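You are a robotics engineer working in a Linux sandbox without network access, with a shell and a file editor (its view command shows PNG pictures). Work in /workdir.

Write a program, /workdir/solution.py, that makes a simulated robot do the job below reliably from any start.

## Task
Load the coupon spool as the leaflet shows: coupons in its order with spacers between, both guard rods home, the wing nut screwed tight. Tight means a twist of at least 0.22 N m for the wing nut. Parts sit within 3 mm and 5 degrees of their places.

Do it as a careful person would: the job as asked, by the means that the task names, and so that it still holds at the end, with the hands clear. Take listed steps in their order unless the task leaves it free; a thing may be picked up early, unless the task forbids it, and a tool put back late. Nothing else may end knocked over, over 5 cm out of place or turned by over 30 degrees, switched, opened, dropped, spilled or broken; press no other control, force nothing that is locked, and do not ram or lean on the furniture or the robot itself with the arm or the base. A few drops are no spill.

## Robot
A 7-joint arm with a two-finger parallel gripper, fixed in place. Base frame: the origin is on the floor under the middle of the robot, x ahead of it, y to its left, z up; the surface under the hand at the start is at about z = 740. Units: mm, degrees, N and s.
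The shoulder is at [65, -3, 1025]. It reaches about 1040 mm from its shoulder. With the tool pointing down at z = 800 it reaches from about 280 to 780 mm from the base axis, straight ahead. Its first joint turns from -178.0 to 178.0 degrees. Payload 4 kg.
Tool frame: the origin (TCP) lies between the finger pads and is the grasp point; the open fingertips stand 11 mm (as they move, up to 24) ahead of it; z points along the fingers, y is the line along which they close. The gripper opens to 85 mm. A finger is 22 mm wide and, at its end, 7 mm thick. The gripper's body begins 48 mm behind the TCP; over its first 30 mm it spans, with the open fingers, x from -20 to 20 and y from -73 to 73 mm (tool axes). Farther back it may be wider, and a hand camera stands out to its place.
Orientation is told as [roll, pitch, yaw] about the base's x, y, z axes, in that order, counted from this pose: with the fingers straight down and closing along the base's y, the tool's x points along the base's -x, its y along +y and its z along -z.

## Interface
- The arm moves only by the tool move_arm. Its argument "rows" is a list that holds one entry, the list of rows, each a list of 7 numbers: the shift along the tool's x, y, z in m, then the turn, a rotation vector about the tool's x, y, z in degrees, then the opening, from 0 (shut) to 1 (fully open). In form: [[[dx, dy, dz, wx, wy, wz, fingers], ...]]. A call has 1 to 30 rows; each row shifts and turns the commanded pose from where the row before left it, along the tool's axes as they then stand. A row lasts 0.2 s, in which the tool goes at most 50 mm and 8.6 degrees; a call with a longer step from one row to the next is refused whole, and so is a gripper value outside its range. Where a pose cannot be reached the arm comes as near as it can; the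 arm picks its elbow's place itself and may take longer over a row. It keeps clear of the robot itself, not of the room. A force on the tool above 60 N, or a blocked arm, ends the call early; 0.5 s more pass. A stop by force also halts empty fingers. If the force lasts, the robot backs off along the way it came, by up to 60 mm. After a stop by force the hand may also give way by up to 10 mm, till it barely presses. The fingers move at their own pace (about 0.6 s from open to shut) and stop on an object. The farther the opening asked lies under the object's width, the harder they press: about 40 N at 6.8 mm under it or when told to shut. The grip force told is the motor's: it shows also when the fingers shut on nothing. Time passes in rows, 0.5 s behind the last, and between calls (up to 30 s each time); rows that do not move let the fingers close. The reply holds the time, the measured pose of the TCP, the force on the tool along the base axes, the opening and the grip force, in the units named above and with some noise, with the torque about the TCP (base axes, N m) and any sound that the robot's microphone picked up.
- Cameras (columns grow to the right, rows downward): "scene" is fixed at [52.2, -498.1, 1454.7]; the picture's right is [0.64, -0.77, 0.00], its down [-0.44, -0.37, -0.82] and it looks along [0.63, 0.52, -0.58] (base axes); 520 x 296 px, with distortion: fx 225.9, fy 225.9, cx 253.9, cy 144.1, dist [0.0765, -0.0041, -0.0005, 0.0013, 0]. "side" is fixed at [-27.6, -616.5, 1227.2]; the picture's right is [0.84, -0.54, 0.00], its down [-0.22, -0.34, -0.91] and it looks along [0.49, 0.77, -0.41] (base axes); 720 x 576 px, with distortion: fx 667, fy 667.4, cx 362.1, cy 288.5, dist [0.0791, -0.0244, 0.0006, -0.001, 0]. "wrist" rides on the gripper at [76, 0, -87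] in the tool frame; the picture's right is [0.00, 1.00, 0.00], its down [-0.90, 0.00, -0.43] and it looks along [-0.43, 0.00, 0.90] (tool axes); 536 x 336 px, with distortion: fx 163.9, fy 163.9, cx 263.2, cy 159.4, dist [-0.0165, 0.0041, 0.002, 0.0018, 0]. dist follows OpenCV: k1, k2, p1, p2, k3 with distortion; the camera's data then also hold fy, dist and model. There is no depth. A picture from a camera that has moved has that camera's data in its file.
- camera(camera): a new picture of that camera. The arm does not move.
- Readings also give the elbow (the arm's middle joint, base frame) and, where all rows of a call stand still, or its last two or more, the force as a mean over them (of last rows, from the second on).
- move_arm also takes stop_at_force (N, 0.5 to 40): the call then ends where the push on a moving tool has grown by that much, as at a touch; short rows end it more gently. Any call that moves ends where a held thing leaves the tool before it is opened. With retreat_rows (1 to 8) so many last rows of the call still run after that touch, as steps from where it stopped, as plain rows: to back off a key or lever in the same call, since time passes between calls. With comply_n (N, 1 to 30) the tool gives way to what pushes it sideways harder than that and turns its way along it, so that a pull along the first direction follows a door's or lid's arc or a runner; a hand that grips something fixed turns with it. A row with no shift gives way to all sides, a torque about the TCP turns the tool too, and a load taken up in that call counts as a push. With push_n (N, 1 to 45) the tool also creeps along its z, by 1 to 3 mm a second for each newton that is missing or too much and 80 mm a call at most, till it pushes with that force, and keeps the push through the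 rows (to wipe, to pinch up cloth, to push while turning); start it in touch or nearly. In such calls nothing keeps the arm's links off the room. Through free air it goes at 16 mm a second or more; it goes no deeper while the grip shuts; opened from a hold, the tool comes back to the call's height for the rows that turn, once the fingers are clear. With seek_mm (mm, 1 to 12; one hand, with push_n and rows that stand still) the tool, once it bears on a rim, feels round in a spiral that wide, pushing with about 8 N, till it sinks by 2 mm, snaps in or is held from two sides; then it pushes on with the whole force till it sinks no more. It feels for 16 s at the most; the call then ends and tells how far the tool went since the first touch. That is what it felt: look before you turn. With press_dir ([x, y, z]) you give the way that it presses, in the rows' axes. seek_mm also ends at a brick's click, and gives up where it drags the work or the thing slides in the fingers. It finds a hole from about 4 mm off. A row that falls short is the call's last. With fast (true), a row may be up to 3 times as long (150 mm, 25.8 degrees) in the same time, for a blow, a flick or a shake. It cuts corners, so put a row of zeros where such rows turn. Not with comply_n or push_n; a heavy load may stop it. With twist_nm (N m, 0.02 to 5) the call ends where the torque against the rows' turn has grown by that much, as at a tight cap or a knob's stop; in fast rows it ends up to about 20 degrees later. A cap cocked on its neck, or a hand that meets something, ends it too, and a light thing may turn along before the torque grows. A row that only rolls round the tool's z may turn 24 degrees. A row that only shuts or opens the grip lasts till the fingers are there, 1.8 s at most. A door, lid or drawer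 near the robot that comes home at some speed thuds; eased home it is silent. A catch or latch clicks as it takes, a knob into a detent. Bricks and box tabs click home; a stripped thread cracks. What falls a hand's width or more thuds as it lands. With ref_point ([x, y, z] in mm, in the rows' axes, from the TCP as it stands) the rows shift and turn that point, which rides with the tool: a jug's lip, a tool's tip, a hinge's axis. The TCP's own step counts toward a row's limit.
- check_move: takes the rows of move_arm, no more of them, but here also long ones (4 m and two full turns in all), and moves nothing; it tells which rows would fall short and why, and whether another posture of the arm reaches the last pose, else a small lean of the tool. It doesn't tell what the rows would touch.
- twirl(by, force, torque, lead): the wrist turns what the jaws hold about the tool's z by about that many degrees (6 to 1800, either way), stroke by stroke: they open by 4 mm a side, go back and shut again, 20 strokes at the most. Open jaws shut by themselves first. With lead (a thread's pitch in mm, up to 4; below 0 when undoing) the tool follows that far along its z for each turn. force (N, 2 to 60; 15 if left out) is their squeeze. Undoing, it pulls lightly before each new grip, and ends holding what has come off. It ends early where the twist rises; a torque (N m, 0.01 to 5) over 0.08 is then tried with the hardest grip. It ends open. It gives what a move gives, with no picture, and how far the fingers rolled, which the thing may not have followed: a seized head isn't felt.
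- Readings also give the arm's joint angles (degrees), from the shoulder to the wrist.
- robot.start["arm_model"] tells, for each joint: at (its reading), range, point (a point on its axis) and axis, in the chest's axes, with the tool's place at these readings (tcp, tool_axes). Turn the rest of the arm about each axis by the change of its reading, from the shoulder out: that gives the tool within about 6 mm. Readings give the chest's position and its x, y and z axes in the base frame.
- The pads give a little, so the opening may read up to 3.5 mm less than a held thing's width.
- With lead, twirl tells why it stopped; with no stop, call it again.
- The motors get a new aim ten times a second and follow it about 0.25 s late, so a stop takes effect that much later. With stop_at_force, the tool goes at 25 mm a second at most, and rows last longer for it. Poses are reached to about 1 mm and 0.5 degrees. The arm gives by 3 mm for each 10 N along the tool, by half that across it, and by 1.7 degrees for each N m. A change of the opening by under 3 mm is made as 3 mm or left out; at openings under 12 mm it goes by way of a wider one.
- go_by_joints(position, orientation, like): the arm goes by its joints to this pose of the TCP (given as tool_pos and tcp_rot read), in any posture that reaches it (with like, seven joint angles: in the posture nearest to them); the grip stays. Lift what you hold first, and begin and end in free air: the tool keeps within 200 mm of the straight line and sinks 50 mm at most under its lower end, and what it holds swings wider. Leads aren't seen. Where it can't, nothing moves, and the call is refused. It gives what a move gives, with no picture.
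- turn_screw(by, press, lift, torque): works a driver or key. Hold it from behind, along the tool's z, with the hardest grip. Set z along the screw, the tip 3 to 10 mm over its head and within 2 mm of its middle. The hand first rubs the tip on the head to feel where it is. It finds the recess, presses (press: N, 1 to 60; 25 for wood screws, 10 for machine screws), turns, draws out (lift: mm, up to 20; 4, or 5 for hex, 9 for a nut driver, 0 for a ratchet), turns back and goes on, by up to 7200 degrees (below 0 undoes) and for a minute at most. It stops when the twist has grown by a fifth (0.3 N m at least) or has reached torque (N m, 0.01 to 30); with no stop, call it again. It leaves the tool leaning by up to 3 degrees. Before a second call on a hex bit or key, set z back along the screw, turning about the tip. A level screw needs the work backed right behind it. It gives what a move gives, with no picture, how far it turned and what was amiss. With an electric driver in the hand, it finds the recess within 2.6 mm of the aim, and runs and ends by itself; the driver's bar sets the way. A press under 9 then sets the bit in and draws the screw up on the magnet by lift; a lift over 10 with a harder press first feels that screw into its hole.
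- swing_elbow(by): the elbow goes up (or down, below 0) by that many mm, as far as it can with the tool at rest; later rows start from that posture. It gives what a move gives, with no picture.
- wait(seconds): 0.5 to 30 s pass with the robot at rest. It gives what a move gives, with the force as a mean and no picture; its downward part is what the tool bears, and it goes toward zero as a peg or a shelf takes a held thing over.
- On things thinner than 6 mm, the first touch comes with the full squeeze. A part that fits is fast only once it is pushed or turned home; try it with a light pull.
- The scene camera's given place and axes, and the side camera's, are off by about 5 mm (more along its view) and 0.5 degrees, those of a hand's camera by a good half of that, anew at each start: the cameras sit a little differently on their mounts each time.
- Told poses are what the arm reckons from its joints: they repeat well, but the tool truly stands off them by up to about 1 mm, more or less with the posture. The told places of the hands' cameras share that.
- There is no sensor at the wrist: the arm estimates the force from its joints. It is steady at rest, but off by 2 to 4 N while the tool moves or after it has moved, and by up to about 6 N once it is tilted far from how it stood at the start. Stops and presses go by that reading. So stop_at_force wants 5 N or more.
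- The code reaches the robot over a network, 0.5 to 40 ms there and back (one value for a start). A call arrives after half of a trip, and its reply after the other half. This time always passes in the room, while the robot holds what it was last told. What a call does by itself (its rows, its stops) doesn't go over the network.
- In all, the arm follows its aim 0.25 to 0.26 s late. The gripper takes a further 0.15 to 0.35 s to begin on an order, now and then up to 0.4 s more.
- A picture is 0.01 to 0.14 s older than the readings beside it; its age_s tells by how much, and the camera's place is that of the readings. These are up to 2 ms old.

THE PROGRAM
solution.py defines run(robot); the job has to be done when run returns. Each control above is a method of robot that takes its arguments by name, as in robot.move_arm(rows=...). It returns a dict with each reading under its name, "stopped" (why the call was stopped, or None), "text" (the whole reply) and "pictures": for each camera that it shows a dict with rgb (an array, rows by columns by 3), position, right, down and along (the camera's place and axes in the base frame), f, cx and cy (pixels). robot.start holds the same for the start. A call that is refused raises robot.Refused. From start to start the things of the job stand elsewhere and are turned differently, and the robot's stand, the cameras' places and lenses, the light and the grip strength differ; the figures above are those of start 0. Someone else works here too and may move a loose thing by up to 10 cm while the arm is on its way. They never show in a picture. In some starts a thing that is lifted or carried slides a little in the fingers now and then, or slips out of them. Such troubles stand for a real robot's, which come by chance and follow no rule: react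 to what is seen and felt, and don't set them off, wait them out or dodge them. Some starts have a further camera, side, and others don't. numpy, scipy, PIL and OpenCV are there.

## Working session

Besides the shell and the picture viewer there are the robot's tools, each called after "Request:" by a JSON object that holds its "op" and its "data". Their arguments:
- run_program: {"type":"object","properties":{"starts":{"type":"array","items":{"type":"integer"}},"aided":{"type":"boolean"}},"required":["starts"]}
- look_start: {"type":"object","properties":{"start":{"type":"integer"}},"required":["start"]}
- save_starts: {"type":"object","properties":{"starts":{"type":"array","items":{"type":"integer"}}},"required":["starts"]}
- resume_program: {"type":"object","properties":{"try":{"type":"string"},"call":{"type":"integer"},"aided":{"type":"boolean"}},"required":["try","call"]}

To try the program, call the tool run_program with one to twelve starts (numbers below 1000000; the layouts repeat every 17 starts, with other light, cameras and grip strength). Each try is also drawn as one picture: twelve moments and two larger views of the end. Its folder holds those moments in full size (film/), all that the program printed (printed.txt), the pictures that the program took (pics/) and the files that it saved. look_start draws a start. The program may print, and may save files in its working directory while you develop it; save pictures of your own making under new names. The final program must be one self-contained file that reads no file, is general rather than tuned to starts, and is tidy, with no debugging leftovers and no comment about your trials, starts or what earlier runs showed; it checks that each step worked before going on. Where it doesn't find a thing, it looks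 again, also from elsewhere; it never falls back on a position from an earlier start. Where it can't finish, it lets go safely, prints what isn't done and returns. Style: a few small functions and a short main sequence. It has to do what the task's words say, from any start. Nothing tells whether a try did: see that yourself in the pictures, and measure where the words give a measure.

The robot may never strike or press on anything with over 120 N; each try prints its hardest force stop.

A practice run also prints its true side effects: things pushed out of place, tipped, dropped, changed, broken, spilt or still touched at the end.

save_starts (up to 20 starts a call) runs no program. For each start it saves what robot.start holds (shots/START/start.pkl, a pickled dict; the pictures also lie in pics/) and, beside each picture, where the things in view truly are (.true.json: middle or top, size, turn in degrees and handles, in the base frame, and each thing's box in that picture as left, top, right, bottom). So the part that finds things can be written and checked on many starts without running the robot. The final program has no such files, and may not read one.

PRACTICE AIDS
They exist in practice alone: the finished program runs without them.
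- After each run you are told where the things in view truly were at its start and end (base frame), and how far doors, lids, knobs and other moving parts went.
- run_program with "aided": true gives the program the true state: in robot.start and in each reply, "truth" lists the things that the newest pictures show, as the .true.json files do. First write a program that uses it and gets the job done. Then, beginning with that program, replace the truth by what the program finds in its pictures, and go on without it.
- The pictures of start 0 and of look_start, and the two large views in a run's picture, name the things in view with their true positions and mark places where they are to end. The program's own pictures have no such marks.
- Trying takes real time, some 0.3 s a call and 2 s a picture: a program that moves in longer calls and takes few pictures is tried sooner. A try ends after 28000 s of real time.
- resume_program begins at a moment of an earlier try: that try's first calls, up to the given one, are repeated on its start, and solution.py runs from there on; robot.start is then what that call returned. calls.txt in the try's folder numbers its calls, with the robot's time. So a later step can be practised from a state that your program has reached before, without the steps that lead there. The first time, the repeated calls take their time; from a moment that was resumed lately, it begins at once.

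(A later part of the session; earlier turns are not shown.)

```bash
cd /workdir; cat src/a_geom.py src/b_view.py
```

```text
"""Loads the coupon spool as its leaflet shows, guided by the wrist camera.

Every part has a simple solid model. Parts are found in a top-down map of the
bench and then measured by fitting the model's edges to close pictures, on the
bench as well as in the hand. Units: mm, degrees, N. Poses are 4 x 4 matrices.
"""
from collections import namedtuple
from dataclasses import dataclass
from functools import lru_cache
from itertools import product

import cv2
import numpy as np
from numpy.linalg import inv, norm
from scipy.spatial import ConvexHull
from scipy.spatial.transform import Rotation

# The coupons with their colours, from the bottom up as the leaflet shows them.
LEAFLET_ORDER = {"copper": "orange", "scaled": "black", "brass": "yellow", "coated": "green", "aluminium": "white"}
STEPS = [name for coupon in LEAFLET_ORDER for name in (coupon, "spacer")] + ["bar", "rod", "rod", "nut"]

FIXTURES = ["base", "board", "holder", "leaflet"]

BENCH = 740.0
PLATE, COLLAR, POST = 16.0, 30.5, 155.0     # heights on the spool base
ROD_HOLE, SHAFT = 60.0, 130.0               # from the post to a guard rod; the length under its head
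PEG, HOLDER_SLOT = 22.0, (30.0, 0, 134.0)   # where coupons and rods are kept
SHOULDER = np.array([60.0, 0.0, 1025.0])
UPPER_ARM, FOREARM, WRIST = 420.8, 314.4, 310.0     # from the shoulder to elbow, wrist joint and TCP
REACH = (262.0, 715.0)                      # usable span from shoulder to wrist
MAX_SPIN = 160.0                            # hand's heading against the arm's
CLEAR = POST + 30                           # over the bench, where hand and load pass everything
LIFT = 45.0                                 # straight up, till a part is free of its peg or holder
NUT_START, PITCH = 143.0, 1.25               # where the nut rests on the thread; how far a turn takes it
BAR_LEAD = 2.5                              # by how much the nut drags the top bar round as it tightens
TIGHT = 0.6                                 # N m; the task's 0.22, and a margin for the rough reading
RIGHTING = 60.0                             # the hand's lean as it stands a lying part up
UP = np.array([0.0, 0.0, 1.0])


class Trouble(Exception):
    """A step went wrong, but may be tried again."""


# ---------------------------------------------------------------- geometry

def pose(at=(0, 0, 0), turn=(0, 0, 0)):
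    """The pose with this origin and rotation vector."""
    result = np.eye(4)
    result[:3, :3] = Rotation.from_rotvec(turn, degrees=True).as_matrix()
    result[:3, 3] = at
    return result


def numbers(frame):
    """Origin and rotation vector of a pose, as six numbers."""
    return np.r_[frame[:3, 3], Rotation.from_matrix(frame[:3, :3]).as_rotvec(degrees=True)]


def placed(frame, points):
    return np.asarray(points) @ frame[:3, :3].T + frame[:3, 3]


def around(span, step):
    return np.arange(-span, span + step / 2, step)


def raised(frame, height):
    return pose(height * UP) @ frame


def nudged(frame, change):
    """The pose shifted along, and turned in place about, the room's axes by six numbers."""
    return pose(frame[:3, 3] + change[:3], change[3:]) @ pose(-frame[:3, 3]) @ frame


def every_turn(frame, step):
    return [frame @ pose(turn=turn * UP) for turn in range(-90, 90, step)]


def bearing(vector):
    return np.degrees(np.arctan2(vector[1], vector[0]))


def wrap(angle, period=360):
    return (angle + period / 2) % period - period / 2


def hand_pose(at, heading, lean=0.0):
    """Fingers down, camera towards heading; a lean swings the fingers that way."""
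    return pose(at, heading * UP) @ pose(turn=(0, -lean, 0)) @ pose(turn=(180, 0, 0))


def heading_of(tool):
    return bearing(tool[:3, 1]) + 90


class Solid:
    """A convex body whose edges are sampled in short pieces."""

    def __init__(self, corners, piece=2.0, hollow=False):
        hull, self.hollow = ConvexHull(corners), hollow
        self.faces = hull.equations
        self.planes = np.unique(hull.equations.round(5), axis=0)
        pieces = []
        for i, k in product(range(len(hull.simplices)), range(3)):
            j = hull.neighbors[i, k]
            bend = self.faces[i, :3] @ self.faces[j, :3]
            if j > i and bend < 0.9999:
                a, b = hull.points[np.delete(hull.simplices[i], k)]
                n = int(np.ceil(norm(b - a) / piece))
                pieces += [(a + (b - a) * (m + 0.5) / n, (b - a) / n, (i, j), bend < 0.8) for m in range(n)]
        self.points, self.steps, self.sides, self.sharp = map(np.array, zip(*pieces))

    def edges(self, eye):
        """Middles and lengthwise steps of the edges that face eye, and which of them are mere creases."""
        front = (self.faces @ np.r_[eye, 1] > 0)[self.sides]
        shown = (front[:, 0] != front[:, 1]) | (front[:, 0] & self.sharp)
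        return self.points[shown], self.steps[shown], front[shown].all(1) != self.hollow

    def hides(self, points, eye, margin):
        """Which of the points lie behind this body, grown by margin."""
        a = points @ self.planes[:, :3].T + self.planes[:, 3] - margin
        b = self.planes @ np.r_[eye, 1] - margin
        cut = a / np.where(np.abs(a - b) < 1e-9, 1e-9, a - b)
        return np.where(a > b, cut, 0).max(1).clip(0) < np.where(a <= b, cut, 1).min(1).clip(None, 1)

    def gap(self, points):
        """A lower bound of the distance to the nearest of the points."""
        return (points @ self.planes[:, :3].T + self.planes[:, 3]).max(1).min()


def block(xs, ys, zs, piece=2.0):
    return Solid(list(product(xs, ys, zs)), piece)


def cylinder(radius, low, high, x=0.0, y=0.0, **options):
    angles = np.radians(np.arange(0, 360, 10))
    return Solid([(x + radius * np.cos(a), y + radius * np.sin(a), z) for a in angles for z in (low, high)], **options)


def hole(radius, face, x=0.0):
    """A hole's rim in the face at this height: a plug that barely stands out."""
    return cylinder(radius, face - 2, face + 0.02, x, hollow=True)


def fingertips(width):
    """How far the fingertips stand ahead of the TCP at this opening."""
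    return 57.15 * np.sqrt(1 - (width / 114.3 - 0.1) ** 2) - 32.9


@lru_cache(maxsize=None)
def hand_solids(width):
    """Fingers and palm, then gripper body, wrist and the two camera housings."""
    tip, half, solids = fingertips(width), width / 2, []
    for side in (-1, 1):
        def level(x, inner, outer, z):
            return list(product((-x, x), (side * inner, side * outer), (z,)))
        solids += [Solid(level(11, half, half + 7, tip) + level(11, half, half + 7, tip - 38), 5),
                   Solid(level(8, half + 6, half + 11, tip - 11) + level(14, half + 6, half + 24, tip - 40), 5),
                   Solid(level(20, half + 1, half + 31, tip - 37) + level(20, 8, 73, -90), 8)]
    return solids + [block((-20, 20), (-40, 40), (-80, -48), 8), cylinder(40, -145, -78, piece=30),
                     cylinder(49, -360, -145, piece=40), block((-60, 102), (-20, 20), (-122, -72), 8),
                     block((0, 90), (-48, 48), (-175, -138), 12)]


@dataclass(eq=False)
class Kind:
    """A kind of thing in its own axes; z runs along its hole or shaft."""
    solids: list
    colour: str
    size: tuple             # its outline from above: length and width, or a diameter
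    holds: tuple = ()       # where it can be gripped, the best place first
    thick: float = 0.0      # what it adds to the stack
    round: bool = False
    lying: tuple = ()       # if it can lie on its side: the radius that it rests on, and the tilts of its axis


# The pads meet the part at frame and close along one of the ways (angles about its z); the tips reach depth lower.
Hold = namedtuple("Hold", "width frame depth ways")
ANY_WAY, ACROSS, ALONG = range(0, 360, 15), (90, 270), (0, 180)
WING = [(7, 1), (11, 2.5), (22, 12.3), (21.3, 22), (14.5, 22.6), (7, 9)]
PEGS = [(-42, -43), (42, -43), (-84, 43), (0, 43), (84, 43)]
KINDS = {
    name: Kind([cylinder(24.75, 0, 5), hole(5.8, 5)], colour, (48,), [Hold(48, pose(2.5 * UP), 8, ANY_WAY)], 5, True)
    for name, colour in LEAFLET_ORDER.items()
} | {
    "spacer": Kind([cylinder(11.8, 0, 14), hole(5.7, 14)], "white", (23,),
                   [Hold(23, pose(7 * UP), 5.5, ANY_WAY), Hold(14, pose(7 * UP, (0, 90, 0)), 5.5, ALONG)],
                   14, True, (11.5, [90])),
    "bar": Kind([block((-75.5, 75.5), (-16, 16), (0, 10)), hole(5.7, 10), hole(4.7, 10, ROD_HOLE),
                 hole(4.7, 10, -ROD_HOLE)], "red", (152, 32),
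                [Hold(32, pose((x, 0, 5)), 3.5, ACROSS) for x in (0, -20, 20, -40, 40, -60, 60)], 10),
    "rod": Kind([cylinder(7.9, 0, 16), cylinder(3.9, -SHAFT, 0.5, piece=4)], "black", (17,),
                [Hold(16, pose(9 * UP), 7, ANY_WAY)]
                + [Hold(7.5, pose(-z * UP, (0, skew, 0)), 4, ALONG)
                   for skew in (0, -25, 25) for z in (55, 25, 90, 120)],
                0, True, (8, [90])),
    "nut": Kind([cylinder(8.7, 0, 11.7), hole(4.5, 11.7)]
                + [Solid([(s * x, y, z) for x, z in WING for y in (-2.1, 2.1)]) for s in (-1, 1)], "yellow", (44, 22),
                [Hold(18, pose(6 * UP), 3, ACROSS), Hold(44, pose(17.5 * UP), 8, ALONG),
                 Hold(16, pose(8 * UP, (0, 90, 0)), 7, ALONG)], 0, False, (9.5, [90, 120])),
    "base": Kind([block((-80, 80), (-42, 42), (PLATE - 0.3, PLATE), 3), cylinder(11.5, 15, COLLAR),
                  cylinder(4.8, 29, 132, piece=4), cylinder(3.9, 131, POST - 1.5),
                  hole(5.7, PLATE, ROD_HOLE), hole(5.7, PLATE, -ROD_HOLE)], "any", (160, 84)),
    "holder": Kind([block((-55, 55), (-28, 28), (0, 40), 3)], "any", (114, 60)),
    "board": Kind([block((-120, 120), (-80, 80), (0, 8), 4)]
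                  + [cylinder(radius, 8, top, *peg, piece=8) for peg in PEGS for radius, top in ((11, PEG), (4, 28))],
                  "any", (240, 160)),
    "leaflet": Kind([Solid([(x, y, z) for x in (-210, 210) for y, z in ((-8, 0), (186, 0), (119, 265))], 4)],
                    "bulky", (420, 20)),
}


@dataclass(eq=False)
class Thing:
    name: str
    pose: np.ndarray

    @property
    def kind(self):
        return KINDS[self.name]

    @property
    def at(self):
        return self.pose[:3, 3]

    @property
    def middle(self):
        return (self.pose @ self.kind.holds[0].frame)[:3, 3] if self.kind.holds else self.at

    @property
    def upright(self):
        return self.pose[2, 2] > 0.7


def points_of(solids, frame):
    return placed(frame, np.vstack([s.points for s in solids]))


def gap_between(solids, frame, thing):
    """The clearance between a thing and these solids, which stand at frame."""
    between = inv(thing.pose) @ frame
    mine, its = points_of(solids, between), points_of(thing.kind.solids, inv(between))[::3]
    return min([s.gap(mine) for s in thing.kind.solids] + [s.gap(its) for s in solids])


def floor_under(point, things):
    """The height of the bench under the point, or of the fixture or the part of the stack that stands there."""
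    floors = [BENCH]
    for thing in things:
        top = thing.at[2] + thing.kind.solids[0].points[:, 2].max()
        if thing.name in ("board", "base", "holder") or thing.kind.thick and BENCH + COLLAR < top < point[2]:
            floors += [top] * bool((np.abs(placed(inv(thing.pose), point)[:2]) < np.divide(thing.kind.size, 2)).all())
    return max(floors)


# ---------------------------------------------------------------- measuring in pictures

CAMERA_ON_TOOL = pose((76.3, 0, -87.3)) @ pose(turn=(0, -25.48, 0)) @ pose(turn=(0, 0, 90))
MOUNT_DOUBT = np.array([3, 3, 3, 0.3, 0.3, 0.3])
ON_BENCH = np.array([8, 8, 0.01, 0.01, 0.01, 8])     # doubts about a pose, as six numbers


class View:
    """A wrist picture. mount, shared by all views, corrects the camera's told pose."""

    def __init__(self, picture, width, mount, held=None):
        self.rgb = picture["rgb"].astype(np.float32)
        self.width, self.mount = int(round(width)), mount
        self.told = pose(picture["position"])
        self.told[:3, :3] = Rotation.from_matrix(
            np.column_stack([picture[k] for k in ("right", "down", "along")])).as_matrix()
        self.tool = self.told @ inv(CAMERA_ON_TOOL)
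        self.load = [Thing(held.name, self.tool @ held.pose)] if held else []
        self.focal = np.array([picture["f"], picture.get("fy", picture["f"])])
        self.centre = np.array([picture["cx"], picture["cy"]])
        self.distortion = picture.get("dist", np.zeros(5))
        light = cv2.GaussianBlur((self.rgb / 255) ** 2, (0, 0), 0.6)      # edges are true in linear light
        gain = 16 / np.sqrt(cv2.GaussianBlur(light.mean(2), (0, 0), 4)[..., None] + 0.01)
        self.slopes = [cv2.Sobel(light, cv2.CV_32F, *order) * gain for order in ((1, 0), (0, 1))]

    @property
    def camera(self):
        return self.told @ pose(self.mount[:3], self.mount[3:])

    def pixels(self, points, camera=None):
        seen = placed(inv(self.camera if camera is None else camera), points)
        x, y = np.moveaxis((seen[..., :2] / seen[..., 2:].clip(1)).clip(-3, 3), -1, 0)
        k1, k2, p1, p2, k3 = self.distortion
        r2 = x * x + y * y
        radial = 1 + r2 * (k1 + r2 * (k2 + r2 * k3))
        return self.centre + self.focal * np.stack([x * radial + 2 * p1 * x * y + p2 * (r2 + 2 * x * x),
                                                    y * radial + 2 * p2 * x * y + p1 * (r2 + 2 * y * y)], -1)

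    def outline(self, thing, others):
        """The thing's visible edge points (own axes), their normals and weights (pixels of outline)."""
        eye = self.camera[:3, 3]
        own_eye = placed(inv(thing.pose), eye)
        points, steps, crease = map(np.concatenate, zip(*(s.edges(own_eye) for s in thing.kind.solids)))
        world = placed(thing.pose, points)
        pixels = self.pixels(world)
        shown = (pixels > 4).all(1) & (pixels < np.array(self.rgb.shape[1::-1]) - 5).all(1)
        screens = [(thing.kind.solids, thing.pose, -0.1), (hand_solids(self.width)[:7], self.tool, 1.0)]
        screens += [(o.kind.solids, o.pose, 0.5) for o in others + self.load
                    if o is not thing and norm((o.at - thing.at)[:2]) < 220]
        for solids, frame, margin in screens:
            for solid in solids:
                shown[shown] = ~solid.hides(placed(inv(frame), world[shown]), placed(inv(frame), eye), margin)
        along = self.pixels(placed(thing.pose, points + steps))[shown] - pixels[shown]
        length = norm(along, axis=1) + 1e-9
        faint = np.where(crease[shown], 0.05 if thing.kind.colour == "black" else 0.4, 1)
        telling = np.where(points[shown, 2] < 1 - SHAFT, 5, 1)      # only its tip shows how a rod slopes
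        return points[shown], along[:, ::-1] * [-1, 1] / length[:, None], length * faint * telling

    def contrast(self, pixels, normals):
        """The change of colour per pixel across the edges; one row for each normal."""
        dx, dy = (cv2.remap(s, pixels.astype(np.float32), None, cv2.INTER_CUBIC) for s in self.slopes)
        return norm(dx * normals[:, None, :1] + dy * normals[:, None, 1:], axis=2)

    def nearest_edges(self, pixels, normals, span):
        """How far along each normal the picture's edge lies, and how clear it is (0 to 1)."""
        shifts = np.arange(-span - 0.5, span + 0.6, 0.5)
        profile = self.contrast(pixels[:, None] + shifts[:, None] * normals[:, None], normals)
        inner = profile[:, 1:-1]
        peak = (inner >= profile[:, :-2]) & (inner > profile[:, 2:])
        best = np.argmax(peak * np.sqrt(inner) * np.exp(-1.4 * (shifts[1:-1] / span) ** 2), 1)
        rows = np.arange(len(best))
        a, b, c = (profile[rows, best + k] for k in range(3))
        shift = shifts[best + 1] + 0.25 * ((a - c) / np.minimum(a - 2 * b + c, -1e-6)).clip(-1, 1)
        return shift, peak[rows, best] * ((b - 3) / 12).clip(0, 1)


def edge_equations(thing, view, others, span):
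    """Weighted equations that move the thing (6 unknowns) and the camera (6) onto the edges."""
    points, normals, length = view.outline(thing, others)
    if len(points) < 5:
        return np.zeros((0, 12)), np.zeros(0)
    world, camera = placed(thing.pose, points), view.camera
    pixels = view.pixels(world)
    shift, clear = view.nearest_edges(pixels, normals, span)
    nudges = 0.05 * np.eye(6)
    moved = ([view.pixels(placed(nudged(thing.pose, d), points), camera) for d in nudges]
             + [view.pixels(world, camera @ pose(d[:3], d[3:])) for d in nudges])
    slopes = ((np.array(moved) - pixels) * normals).sum(2).T / 0.05
    weight = np.sqrt(clear * length / (1 + (3 * shift / span) ** 2))
    return slopes * weight[:, None], shift * weight


def fit(things, views, others, doubt=ON_BENCH, spans=(4, 3, 2, 1.5, 1.5), calibrate=False):
    """Moves the things, and with calibrate the camera's mount, till their edges match."""
    gone, mount = np.zeros((len(things), 6)), views[0].mount
    stiff = np.r_[np.tile(1 / doubt, len(things)), 1 / MOUNT_DOUBT if calibrate else np.full(6, 1e4)]
    for span in spans:
        left, right = [np.diag(stiff)], [-stiff * np.r_[gone.ravel(), mount * calibrate]]
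        for (i, thing), view in product(enumerate(things), views):
            slopes, shift = edge_equations(thing, view, others, span)
            rows = np.zeros((len(shift), len(stiff)))
            rows[:, 6 * i:6 * i + 6], rows[:, -6:] = slopes[:, :6], slopes[:, 6:]
            left.append(rows)
            right.append(shift)
        step = np.linalg.lstsq(np.vstack(left), np.concatenate(right), rcond=None)[0].reshape(-1, 6)
        for thing, change in zip(things, step):
            thing.pose = nudged(thing.pose, change)
        gone += step[:-1]
        mount += step[-1] * calibrate


def quality(thing, views, others):
    """The share of the thing's visible edges that the pictures bear out."""
    found = total = 0.0
    for view in views:
        points, normals, length = view.outline(thing, others)
        if len(points) >= 5:
            shift, clear = view.nearest_edges(view.pixels(placed(thing.pose, points)), normals, 1.5)
            found += (length * np.sqrt(clear) * (np.abs(shift) < 0.8)).sum()
            total += length.sum()
    return found / max(total, 25)


def enough(name):
    """The quality at which a thing counts as seen; a rod's shiny shaft has faint edges."""
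    return 0.3 if name == "rod" else 0.42


def search(thing, views, others, heading=0.0, **ranges):
    """Moves the thing to the best of a grid of shifts (x, y, z) and turns (rx, ry, rz), x towards heading.

    Returns how much the pictures speak for it there.
    """
    grid = np.array(list(product(*(ranges.get(k, [0.0]) for k in ("x", "y", "z", "rx", "ry", "rz")))))
    grid = placed(pose(turn=heading * UP), grid.reshape(-1, 2, 3)).reshape(-1, 6)
    turns = Rotation.from_rotvec(grid[:, 3:], degrees=True).as_matrix()
    score = -1e-3 * norm(grid, axis=1)
    for view in views:
        points, normals, length = view.outline(thing, others)
        if len(points) >= 5:
            moved = np.einsum("kij,nj->nki", turns, points @ thing.pose[:3, :3].T) + grid[:, :3] + thing.at
            score += length @ (np.sqrt(view.contrast(view.pixels(moved), normals).clip(2, 30)) - 2.8)
    thing.pose = nudged(thing.pose, grid[np.argmax(score)])
    return score.max()


def settled(thing, others):
    """The thing; a lying rod has sunk till its head and its shaft rest on what is under them."""
    if thing.name == "rod" and not thing.upright:
        height = floor_under(thing.middle, others) + thing.kind.lying[0]
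        level = pose((*thing.middle[:2], height), (bearing(thing.pose[:3, 2]) + 90) * UP)
        rise = max(np.arctan2(floor_under(placed(level, (0, far, 0)), others) + 4 - height, far)
                   for far in range(40, 140, 11))
        thing.pose = level @ pose(turn=(90 + np.degrees(rise), 0, 0)) @ inv(thing.kind.holds[0].frame)
    return thing


def locate(thing, views, others, reach, guesses=(), swing=None):
    """Measures a resting thing within reach (and swing) of its pose, or of the best guess. Returns the quality."""
    others = [t for t in others if t is not thing]
    trials = [settled(Thing(thing.name, guess), others) for guess in guesses or [thing.pose]]
    shifts = around(reach, reach / 5)
    turns = around(swing or reach, 2) if len(trials) == 1 or thing.name == "rod" else [0]
    best = max(trials, key=lambda t: search(t, views, others, x=shifts, y=shifts,
                                            rz=[0] if t.kind.round and t.upright else turns))
    search(settled(best, others), views, others, x=around(1.2, 0.6), y=around(1.2, 0.6),
           rz=[0] if best.kind.round and best.upright else around(1, 0.5))
    tilt = 3 * (best.name == "nut" and not best.upright)
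    fit([best], views, others, ON_BENCH + [0, 0, 0, tilt, tilt, 0], (2, 2, 1.5, 1.5))
    thing.pose = best.pose
    return quality(best, views, others)


def resting_poses(thing, others):
    """The ways in which a thing may stand or lie about where it is."""
    kind = thing.kind
    spot = np.r_[thing.middle[:2], floor_under(thing.middle, others) if kind.holds else BENCH]
    if not kind.lying:
        flat = pose(spot, bearing(thing.pose[:3, 0]) * UP)
        over_pegs = thing.name in LEAFLET_ORDER and BENCH < spot[2] < BENCH + PLATE - 1
        return [flat, raised(flat, BENCH + PEG - spot[2])] if over_pegs else [flat]
    radius, tilts = kind.lying
    return ([] if thing.name == "rod" else every_turn(pose(spot), 180 if kind.round else 15)) + [
        pose(spot + radius * UP, turn * UP) @ pose(turn=(tilt, 0, 0)) @ inv(kind.holds[0].frame)
        for turn in ANY_WAY for tilt in tilts]
```

```bash
cd /workdir; cat src/c_arm.py src/d_map.py
```

```text
# ---------------------------------------------------------------- moving the arm

def to_polar(tool):
    """A pose as the wrist's distance and bearing from the arm's axis, height, spin and tilt."""
    wrist, heading = placed(tool, -WRIST * UP) - SHOULDER, heading_of(tool)
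    tilt = numbers(inv(hand_pose((0, 0, 0), heading)) @ tool)[3:]
    return np.r_[norm(wrist[:2]), bearing(wrist), tool[2, 3], wrap(heading - bearing(wrist)), tilt]


def from_polar(out, azimuth, height, spin, *tilt):
    wrist = placed(pose(SHOULDER, azimuth * UP), (out, 0, 0))
    tool = hand_pose(wrist, azimuth + spin) @ pose(turn=tilt) @ pose(WRIST * UP)
    return raised(tool, height - tool[2, 3])


def in_reach(tool):
    """The pose, shifted towards or away from the arm's axis as far as the reach demands."""
    wrist = placed(tool, -WRIST * UP) - SHOULDER
    out = np.sqrt(max(np.clip(norm(wrist), *REACH) ** 2 - wrist[2] ** 2, 0))
    return pose(np.r_[wrist[:2] * (out / norm(wrist[:2]) - 1), 0]) @ tool


def wrist_joints(tool):
    """The last three joint angles at this pose, with the elbow over the line from shoulder to wrist."""
    wrist = placed(tool, -WRIST * UP) - SHOULDER
    span = norm(wrist)
    pitch = np.arccos(wrist[2] / span) + np.arccos((span ** 2 + FOREARM ** 2 - UPPER_ARM ** 2) / (2 * span * FOREARM))
    forearm = pose(turn=bearing(wrist) * UP) @ pose(turn=(0, np.degrees(pitch), 0))
    return Rotation.from_matrix((forearm.T @ tool @ pose(turn=180 * UP))[:3, :3]).as_euler("ZYZ", degrees=True)


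def reachable(tool):
    if not np.allclose(in_reach(tool), tool) or abs(to_polar(tool)[3]) > MAX_SPIN:
        return False
    swivel, bend, roll = wrist_joints(tool)
    return abs(swivel) < 130 and 14 < bend < 110 and abs(roll) < MAX_SPIN


def sampled(curve, step):
    """Poses along curve(0) to curve(1), close enough to be one row each; the last one twice."""
    marks = [curve(s) for s in np.linspace(0, 1, 9)]
    strides = np.array([numbers(inv(a) @ b) for a, b in zip(marks, marks[1:])])
    count = 8 * max(norm(strides[:, :3], axis=1).max() / step, norm(strides[:, 3:], axis=1).max() / 8)
    return [curve(s) for s in np.linspace(0, 1, int(count) + 2)[1:]] + [marks[-1]]


def line(start, end, step=35):
    change = numbers(inv(start) @ end)
    return sampled(lambda s: start @ pose(s * change[:3], s * change[3:]), step)


class Arm:
    """The robot, moved by poses. Rows add to the commanded pose, which aim keeps track of."""

    def __init__(self, robot):
        self.robot, self.reading = robot, robot.start
        self.aim, self.opening = self.tool, 85.0

    @property
    def tool(self):
        frame = pose(self.reading["tool_pos"])
        frame[:3, :3] = Rotation.from_euler("xyz", self.reading["tcp_rot"], degrees=True).as_matrix() * [-1, 1, -1]
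        return frame

    @property
    def width(self):
        return self.reading["width"]

    def rows(self, path):
        """The rows that lead from aim through the poses, in the robot's tenths, and where each ends."""
        rows, passed = [], [self.aim]
        for target in path:
            stride = numbers(inv(passed[-1]) @ target).round(1)
            rows.append(np.r_[stride[:3] / 1000, stride[3:], self.opening / 85].tolist())
            passed.append(passed[-1] @ pose(stride[:3], stride[3:]))
        return [rows], passed

    def follow(self, path, **options):
        """Goes through the poses. Returns why the arm was stopped, or None."""
        for first in range(0, len(path), 30):
            rows, passed = self.rows(path[first:first + 30])
            self.reading, self.aim = self.robot.move_arm(rows=rows, **options), passed[-1]
            stopped = self.reading["stopped"] or "out of reach" * ("out of reach" in self.reading["text"])
            if stopped:
                way = [p for a, b in zip(passed, passed[1:]) for p in line(a, b, 0.5)]
                nearest = min(way, key=lambda p: norm(numbers(inv(p) @ self.tool)))
                self.aim = nearest if "on the row's line" in stopped else self.tool
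                if "left the tool" in stopped:
                    raise Trouble("the part slipped out of the fingers")
                return stopped
        return None

    def move(self, path):
        """Goes through poses in free air, then draws aim towards the measured pose."""
        stopped = self.follow(path)
        if stopped:
            raise Trouble(f"the arm was stopped: {stopped}")
        off, play = numbers(inv(self.aim) @ self.tool), np.repeat([1.5, 0.5], 3)
        off -= 0.9 * off.clip(-play, play)
        self.aim = self.aim @ pose(off[:3], off[3:])
        if norm(off) > 6:
            raise Trouble("the arm fell short of its aim")

    def slide(self, target, step=35):
        self.move(line(self.aim, target, step))

    def feel(self, target, force=7):
        """Goes slowly towards target and stops at a touch. Returns how far short it ended."""
        self.follow(line(self.aim, target, 5), stop_at_force=force)
        return norm(self.tool[:3, 3] - target[:3, 3])

    def arc(self, start, end):
        """Poses from start to end round the arm's axis. The wrist is not wound up, nor spun while it leans far."""
        first, last, roll = to_polar(start), to_polar(end), self.reading["joint angles"][6]
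        first[3] = roll + wrap(first[3] - roll)
        upright = [p * (np.arange(7) < 4) for p in (first, last) if abs(p[5]) > 30 and abs(last[3] - first[3]) > 20]
        marks = [first, *upright, last]
        return [p for a, b in zip(marks, marks[1:]) for p in sampled(lambda s: from_polar(*(a + s * (b - a))), 40)]

    def unwind(self):
        """Swings the elbow back over the line from shoulder to wrist; long ways let it drift aside."""
        turn, pitch, swivel, *_ = self.reading["joint angles"]
        if abs(swivel) > 18 and abs(pitch) > 12 and abs(turn - to_polar(self.tool)[1]) < 70:
            self.reading = self.robot.swing_elbow(by=100)

    def set_opening(self, opening):
        self.opening = float(np.clip(opening, 0, 85))
        self.follow([self.aim])

    def twist(self):
        """The torque about the upright, at rest."""
        return self.robot.wait(seconds=0.5)["wrist_torque"][2]

# ---------------------------------------------------------------- finding things on the bench

MAP_STEP = 2.5
MAP_CELLS = np.mgrid[-100:920:MAP_STEP, -900:900:MAP_STEP].transpose(1, 2, 0)
TO_TINTS = np.array([[0.4, 0.4, 0.4], [3, -3, 0], [1.5, 1.5, -3]], np.float32).T / 3     # light, red, yellow
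PALETTE = [("bench", -0.02, 0, 0), ("grey", -0.05, 0.16, -0.04), ("white", 0.12, 0.16, -0.03),
           ("black", -0.22, 0.16, -0.04), ("red", -0.12, 1.15, 0.55), ("orange", -0.04, 0.6, 0.7),
           ("yellow", -0.16, 0.22, 0.33), ("yellow", 0.06, 0.3, 0.68), ("green", -0.02, -0.4, 0.08)]


def top_view(views, height):
    """The median tints at this height, as seen from above, less the bench's own."""
    points, layers = np.dstack([MAP_CELLS, np.full(MAP_CELLS.shape[:2], height)]), []
    for view in views:
        tints, hand = np.log(view.rgb + 12) @ TO_TINTS, np.zeros(view.rgb.shape[:2], np.uint8)
        for body in ([placed(view.tool, s.points) for s in hand_solids(view.width)[:7]]
                     + [points_of(t.kind.solids, t.pose) for t in view.load]):
            cv2.fillConvexPoly(hand, cv2.convexHull(view.pixels(body).astype(np.int32)), 1)
        tints[cv2.dilate(hand, np.ones((9, 9))) > 0] = np.nan
        layer = cv2.remap(tints, view.pixels(points).astype(np.float32), None, cv2.INTER_LINEAR,
                          borderValue=[np.nan] * 3)
        rays = points - view.camera[:3, 3]
        layer[norm(rays[..., :2], axis=2) > -1.4 * rays[..., 2]] = np.nan
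        layers.append(layer)
    layers = np.sort(layers, 0)
    count = np.isfinite(layers).sum(0, keepdims=True)
    tints = sum(np.take_along_axis(layers, k, 0)[0] for k in ((count - 1).clip(0) // 2, count // 2)) / 2
    seen = tints[count[0, ..., 0] > 0]
    return tints - np.median(seen[seen[:, 1] < np.percentile(seen[:, 1], 30)], 0)


def colour_map(views, clutter):
    """A mask for each colour on the bench top, seen from above; "any" is all but the bare bench."""
    tints = top_view(views, BENCH + 15)
    unlike = [norm(tints - np.float32(tint), axis=2) for _, *tint in PALETTE]
    masks = {entry[0]: np.zeros(tints.shape[:2], bool) for entry in PALETTE}
    for (colour, *_), here in zip(PALETTE, unlike == np.min(unlike, 0)):
        masks[colour] |= here
    bare = cv2.erode(np.uint8(masks["bench"]), np.ones((5, 5)))
    outline = max(cv2.findContours(bare, cv2.RETR_EXTERNAL, cv2.CHAIN_APPROX_SIMPLE)[0], key=cv2.contourArea)
    top = (cv2.fillConvexPoly(bare * 0, cv2.convexHull(outline), 1) > 0) & np.isfinite(tints[..., 0])
    masks["any"] = ~masks["bench"]
    masks["bulky"] = grown(~grown(masks["bench"], 20), 20)
    return {colour: mask & top & (clutter is None or ~clutter) for colour, mask in masks.items()}


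def grown(mask, margin):
    return cv2.dilate(np.uint8(mask), np.ones((int(2 * margin / MAP_STEP) + 1,) * 2)) > 0


def footprints(things, margin):
    """The cells that the things cover."""
    mask = np.zeros(MAP_CELLS.shape[:2], np.uint8)
    for thing in things:
        corners = (points_of(thing.kind.solids, thing.pose)[:, :2] - MAP_CELLS[0, 0]) / MAP_STEP
        cv2.fillConvexPoly(mask, cv2.convexHull(corners[:, ::-1].round().astype(np.int32)), 1)
    return grown(mask, margin)


def likely_spots(inside, outside, size):
    """The six poses, with their merits, at which an outline of this size best parts the two masks."""
    offsets = around(MAP_STEP * (norm(size) // (2 * MAP_STEP) + 6), MAP_STEP)
    cells, half, merits = np.dstack(np.meshgrid(offsets, offsets, 0, indexing="ij")), np.divide(size, 2), []
    for angle in range(0, 180 if len(size) == 2 else 1, 5):
        spots = np.abs(placed(pose(turn=-angle * UP), cells)[..., :2])
        beyond = (spots - half).max(2) if len(size) == 2 else norm(spots, axis=2) - half
        merits.append(sum(cv2.filter2D(np.float32(mask), -1, band / band.sum(), borderType=cv2.BORDER_CONSTANT)
                          for mask, band in ((inside, np.abs(beyond + 5) < 4), (outside, np.abs(beyond - 7) < 4))) - 1)
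    merit, angles = np.max(merits, 0), 5 * np.argmax(merits, 0)
    for _ in range(6):
        cell = np.unravel_index(merit.argmax(), merit.shape)
        spot = pose((*MAP_CELLS[cell], BENCH), angles[cell] * UP)
        yield spot if spot[:3, 1] @ spot[:3, 3] > 0 else spot @ pose(turn=180 * UP), merit[cell]
        merit[norm(MAP_CELLS - MAP_CELLS[cell], axis=2) < 20] = -1


def best_views(views, thing, others):
    """The three views that show most of the thing's outline."""
    return sorted(views, key=lambda view: -view.outline(thing, others)[2].sum())[:3]


def candidates(name, masks, found):
    """Where to look for a thing: where its colour shows; white things also all over the base and the stack."""
    kind, bases = KINDS[name], [t for t in found if t.name == "base"]
    taken = [t for t in found if t.at[2] < BENCH + PEG + 4 and not (kind.holds and t.name in ("board", "base"))]
    plate = footprints(bases, 8) & masks["white"]
    ground = masks["bench"] | masks["grey"] | plate if kind.holds else masks["bench"]
    yield from likely_spots(masks[kind.colour] & ~plate & ~footprints(taken, 4),
                            ~masks[kind.colour] if name in LEAFLET_ORDER else ground, kind.size)
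    for base, x, y in product(bases if kind.colour == "white" else [], around(72, 18), around(36, 18)):
        yield base.pose @ pose((x, y, 0)), 0.2
    stack = [t for t in found if t.kind.thick and t.at[2] > BENCH + COLLAR - 2]
    for top, way in product(stack[-1:] if name == "spacer" else [], ANY_WAY[::3]):
        yield top.pose @ pose(turn=way * UP) @ pose((18, 0, top.kind.thick)), 0.2


def clashes(thing, others):
    return any(gap_between(thing.kind.solids, thing.pose, t) < -3.5 for t in others if t.name != "leaflet")


def find_one(name, views, masks, found):
    """The likeliest thing of this name that is not among those found, or None."""
    for holder, side in product([t for t in found if t.name == "holder" and name == "rod"], (-1, 1)):
        rod = Thing(name, holder.pose @ pose(np.multiply(HOLDER_SLOT, (side, 1, 1))))
        if all(norm(t.at - rod.at) > 20 for t in found) and locate(rod, best_views(views, rod, found), found, 6) > 0.5:
            return rod
    kind = KINDS[name]
    best, least = None, 0.68 if kind.holds else 0.42
    for spot, merit in candidates(name, masks, found):
        if merit < 0.15:
            continue
        guesses = resting_poses(Thing(name, spot), found)
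        thing = Thing(name, guesses[0])
        support = locate(thing, best_views(views, thing, found), found, 9, guesses)
        if support + merit / 2 > least and (not kind.holds or support > enough(name) and not clashes(thing, found)):
            best, least = thing, support + merit / 2
        if least > 0.92:
            break
    return best


def find_things(views, masks, names, known=()):
    """Small things are looked for after large ones, and black ones last, when the shadows are accounted for."""
    found = list(known)
    for name in sorted(names, key=lambda name: (KINDS[name].colour == "black", name == "spacer")):
        found += filter(None, [find_one(name, views, masks, found)])
    return found[len(known):]
```

```bash
cd /workdir; cat src/e_plan.py
```

```text
# ---------------------------------------------------------------- planning

# A hold taken in one way and at one lean, with so much spare opening and the hand shifted aside along the pads.
Grip = namedtuple("Grip", "hold way lean spare aside", defaults=(0, 16, 0))
DETOUR = 400        # the cost of a grip after which the part must be laid down and taken again


class Cell:
    """The arm, and what is known about the things around it."""

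    def __init__(self, robot):
        self.arm, self.mount = Arm(robot), np.zeros(6)
        self.loose = []         # on the bench, the spool base among them
        self.fitted = {}        # on the spool, each with its pose on the base
        self.held = None        # in the hand, with its pose in the tool's axes
        self.grip = None        # how it is held
        self.origin = None      # where it was picked up
        self.clutter = None     # map cells that hold what is no part of the job
        self.free = []          # spots of bare bench
        self.failed = []        # poses of the tool at which something went wrong

    @property
    def things(self):
        return self.loose + list(self.fitted)

    @property
    def base(self):
        return self.named("base")[0]

    def named(self, *names):
        return [t for t in self.things if t.name in names]

    def look(self):
        picture = self.arm.robot.camera(camera="wrist")["pictures"]["wrist"]
        return View(picture, self.arm.width, self.mount, self.held)


def clearance(tool, opening, things):
    """The least room between the hand at this pose and the things or the bench."""
    hand = hand_solids(int(opening))
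    gaps = [gap_between(hand, tool, t) for t in things if norm((t.at - tool[:3, 3])[:2]) < 420]
    return min(gaps + [points_of(hand[2:3] + hand[5:], tool)[:, 2].min() - BENCH])


def crowding(tools, opening, things):
    """A cost for the hand coming close to things at these poses."""
    room = min(clearance(tool, opening, things) for tool in tools)
    return 3 * max(0, 12 - room) if room > 1.5 else np.inf


def strain(cell, tool, rise):
    """A cost for how awkward the pose is for the arm, which must also reach rise above it."""
    _, _, _, spin, _, lean, _ = to_polar(tool)
    if lean < -42 or not reachable(tool) or not reachable(raised(tool, rise)):
        return np.inf
    failures = sum(norm((tool - failed)[:2, 3]) < 60 and norm(numbers(inv(failed) @ tool)[3:]) < 20
                   for failed in cell.failed)
    swivel = max(0, abs(wrist_joints(tool)[0]) - 70)
    return max(lean, -1.3 * lean) + lean ** 2 / 70 + abs(spin) / 20 + swivel / 2 + 20 * failures


def cheapest(options, rough, extra):
    """The least sum of two costs, and its option. extra is worked out only where it can matter."""
    least, best = np.inf, None
    for cost, option in sorted(((rough(option), option) for option in options), key=lambda pair: pair[0]):
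        if cost < least:
            cost += extra(option)
        if cost < least:
            least, best = cost, option
    return least, best


def seat(cell, name):
    """Where the next part of this name belongs on the base, and from how far above that it goes on."""
    if name == "rod":
        foot = np.array([ROD_HOLE * (-1) ** sum(t.name == "rod" for t in cell.fitted), 0, PLATE])
        mouth = placed(cell.fitted[cell.named("bar")[0]], (foot[0], 0, KINDS["bar"].thick))
        return pose(mouth, np.degrees(np.cross(UP, mouth - foot) / norm(mouth - foot))), SHAFT
    level = NUT_START if name == "nut" else COLLAR + sum(t.kind.thick for t in cell.fitted)
    return pose(level * UP), POST - level


def place_pose(cell, load, turn, depth):
    """The tool's pose that has the load, turned about its axis, this deep on the post or in the bar."""
    place, entry = seat(cell, load.name)
    return cell.base.pose @ place @ pose((entry - depth) * UP, turn * UP) @ inv(load.pose)


def plan_place(cell, load, grip):
    """The cost of the easiest way to put the load on, and the turn that it then has."""
    depth = SHAFT - 14 if load.name == "rod" else 11
    return cheapest(ALONG if load.name == "bar" else ANY_WAY,
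                    lambda turn: strain(cell, place_pose(cell, load, turn, depth), depth + 25),
                    lambda turn: crowding([place_pose(cell, load, turn, depth)], grip.hold.width + 10,
                                          cell.named("base", "holder", "leaflet") + list(cell.fitted)[-3:]))


def righting_cost(load):
    """A cost for how far from upright the hand can stand the load; it settles by itself from there."""
    cosine = (hand_pose((0, 0, 0), 0, RIGHTING) @ load.pose)[2, 2]
    tilt = np.degrees(np.arccos(np.clip(abs(cosine) if load.name == "spacer" else cosine, -1, 1)))
    return 2 * tilt if tilt < 36 and load.name in ("spacer", "nut") else np.inf


def plan_set_down(cell):
    """The tool's pose that stands the held part up on a free spot, or else lays it ready for a better grip."""
    def tools_for(option):
        tool = pose((*option[:2], 0), option[2] * UP) @ leaning
        part = Thing(load.name, tool @ load.pose)
        turn, lean = (180, 56) if load.name == "rod" else (0, -32)
        return [tool] + [hand_pose(part.middle + 10 * UP, bearing(part.pose[:3, 2]) + turn, lean)] * (not stands)

    def extra(option):
        tools = tools_for(option)
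        room = min(gap_between(load.kind.solids, tools[0] @ load.pose, t) for t in cell.things)
        return np.inf if room < 20 else max(0, 70 - room) + crowding(
            [raised(tool, height) for tool in tools for height in (0, 60)], cell.grip.hold.width + 12, cell.things)

    load, stands = cell.held, righting_cost(cell.held) < np.inf
    leans = [RIGHTING] if stands else sorted(range(-32, 57, 8), key=abs)
    leaning = min((hand_pose((0, 0, 0), 0, lean) for lean in leans),
                  key=lambda tool: round(abs((tool @ load.pose)[2, 2] - (not load.kind.lying)), 1))
    leaning = raised(leaning, BENCH + 2 - lowest_point(cell, leaning))
    spots = sorted(cell.free, key=lambda spot: norm(spot - cell.base.at[:2]))[:60]
    _, best = cheapest([(*spot, heading) for spot in spots for heading in ANY_WAY],
                       lambda option: sum(strain(cell, tool, CLEAR) for tool in tools_for(option)), extra)
    if not best:
        raise Trouble(f"there is no room to set the {load.name} down")
    return tools_for(best)[0]


def closing_line(thing, grip):
    return (thing.pose @ grip.hold.frame @ pose(turn=grip.way * UP))[:3, 0]


def grip_pose(cell, thing, grip):
    """The tool's pose for this grip, with the fingertips clear of what the thing rests on."""
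    middle, sin = (thing.pose @ grip.hold.frame)[:3, 3], np.sin(np.radians(grip.lean))
    depth = min(grip.hold.depth, middle[2] - floor_under(middle, cell.loose) - 1.2)
    aside = 11 * sin * abs(sin) + grip.aside    # a lean brings the thing towards the pads' lower corner
    ahead = (depth - 11 * abs(sin) + aside * sin) / np.sqrt(1 - sin ** 2)
    tool = hand_pose(middle, bearing(closing_line(thing, grip)) + 90, grip.lean)
    return tool @ pose((aside, 0, ahead - fingertips(grip.hold.width)))


def sidestep(cell, thing):
    """The shortest free shift that brings a thing out from under the parts on the spool."""
    roof = footprints([t for t in cell.fitted if t.at[2] > thing.middle[2]], 5)
    others = [t for t in cell.things if t is not thing]
    for far, way in product(range(0, 150, 7), ANY_WAY):
        shift = placed(pose(turn=way * UP), (far, 0, min(far, 4)))
        steps = [Thing(thing.name, pose(share * shift) @ thing.pose) for share in np.linspace(1, 0, far // 7 + 2)[:-1]]
        if not (roof & footprints(steps[:1], 0)).any() and not (far and any(clashes(t, others) for t in steps)):
            return pose(shift)
    raise Trouble(f"the {thing.name} is caught under the spool")


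def held_as(thing, tool):
    return Thing(thing.name, inv(tool) @ thing.pose)


def regrip_cost(thing, load, grip):
    """A cost for how the load lies in the hand; DETOUR if it must be laid down and taken again.

    A rod goes on if it is held by its head, with the shaft ahead and where the camera sees it.
    """
    if load.name == "rod":
        slope = np.degrees(np.arctan2(-load.pose[0, 2], -load.pose[2, 2]))
        return abs(slope) if grip.hold is load.kind.holds[0] and -19 < slope < 41 else DETOUR
    return 0 if thing.upright else min(righting_cost(load), DETOUR)


def goes_on(thing, load, grip):
    """Whether the thing can go on the spool without being set down first."""
    return (thing.upright or thing.name == "rod") and regrip_cost(thing, load, grip) < DETOUR


def plan_grip(cell, thing):
    """The easiest grip by which the thing can be picked up, and if possible put on as it is then held."""
    def rough(grip):
        slant, tool = np.degrees(abs(closing_line(thing, grip)[2])), grip_pose(cell, thing, grip)
        unusual = 20 * np.log2(1 + [h is grip.hold for h in thing.kind.holds].index(True))
        return np.inf if slant > 31 else (strain(cell, tool, LIFT) + slant + unusual + 2 * (16 - grip.spare)
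                                          + 4 * abs(grip.aside) + regrip_cost(thing, held_as(thing, tool), grip))

    def extra(grip):
        tool, opening = grip_pose(cell, thing, grip), grip.hold.width + grip.spare
        load, top = held_as(thing, tool), in_reach(raised(shift @ tool, CLEAR))
        cost = crowding([raised(tool, 3), raised(tool, 16), raised(tool, 32)], opening, others)
        if cost == np.inf or not reachable(top):
            return np.inf
        way_out = line(raised(shift @ tool, LIFT), top, 60)[:-1]
        if min(gap_between(thing.kind.solids, p @ load.pose, t) for p in way_out for t in others) < 5:
            return np.inf
        cost += crowding([raised(shift @ tool, 3)] + way_out, opening, others) + norm((top - tool)[:2, 3]) / 3
        return cost + (min(plan_place(cell, load, grip)[0], DETOUR) if goes_on(thing, load, grip) else 0)

    shift, others = sidestep(cell, thing), [t for t in cell.things if t is not thing]
    for spares, asides in (([16], [0]), ([16, 7], [0, -5, 5])):
        _, grip = cheapest([Grip(hold, *choice) for hold in thing.kind.holds
                            for choice in product(hold.ways, range(-40, 65, 8), spares, asides)], rough, extra)
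        if grip:
            return grip
    raise Trouble(f"there is no way to grip the {thing.name}")


def lowest_point(cell, tool):
    """How low the hand and its load hang at this pose."""
    points = [points_of(hand_solids(int(cell.arm.opening)), tool)]
    points += [points_of(cell.held.kind.solids, tool @ cell.held.pose)] if cell.held else []
    return np.vstack(points)[:, 2].min()


def overhead(cell, tool, extra=0):
    """The pose above this one at which hand and load pass over post and rods."""
    return in_reach(raised(tool, max(0, BENCH + CLEAR + extra - lowest_point(cell, tool))))


def travel(cell, target):
    """Goes up, across and down to target, higher where the leaflet is in the way."""
    arm = cell.arm
    arc = [arm.aim] + arm.arc(overhead(cell, arm.aim), overhead(cell, target))
    for extra in (0, 50, 100):
        across = [overhead(cell, tool, extra) for tool in arc]
        if all(clearance(tool, arm.opening, cell.named("leaflet")) > 15 for tool in across[1:-2]):
            break
    marks = [arm.aim] + across + [target]
    arm.move([tool for a, b in zip(marks, marks[1:]) for tool in line(a, b, 45)[:-1]] + [target])
```

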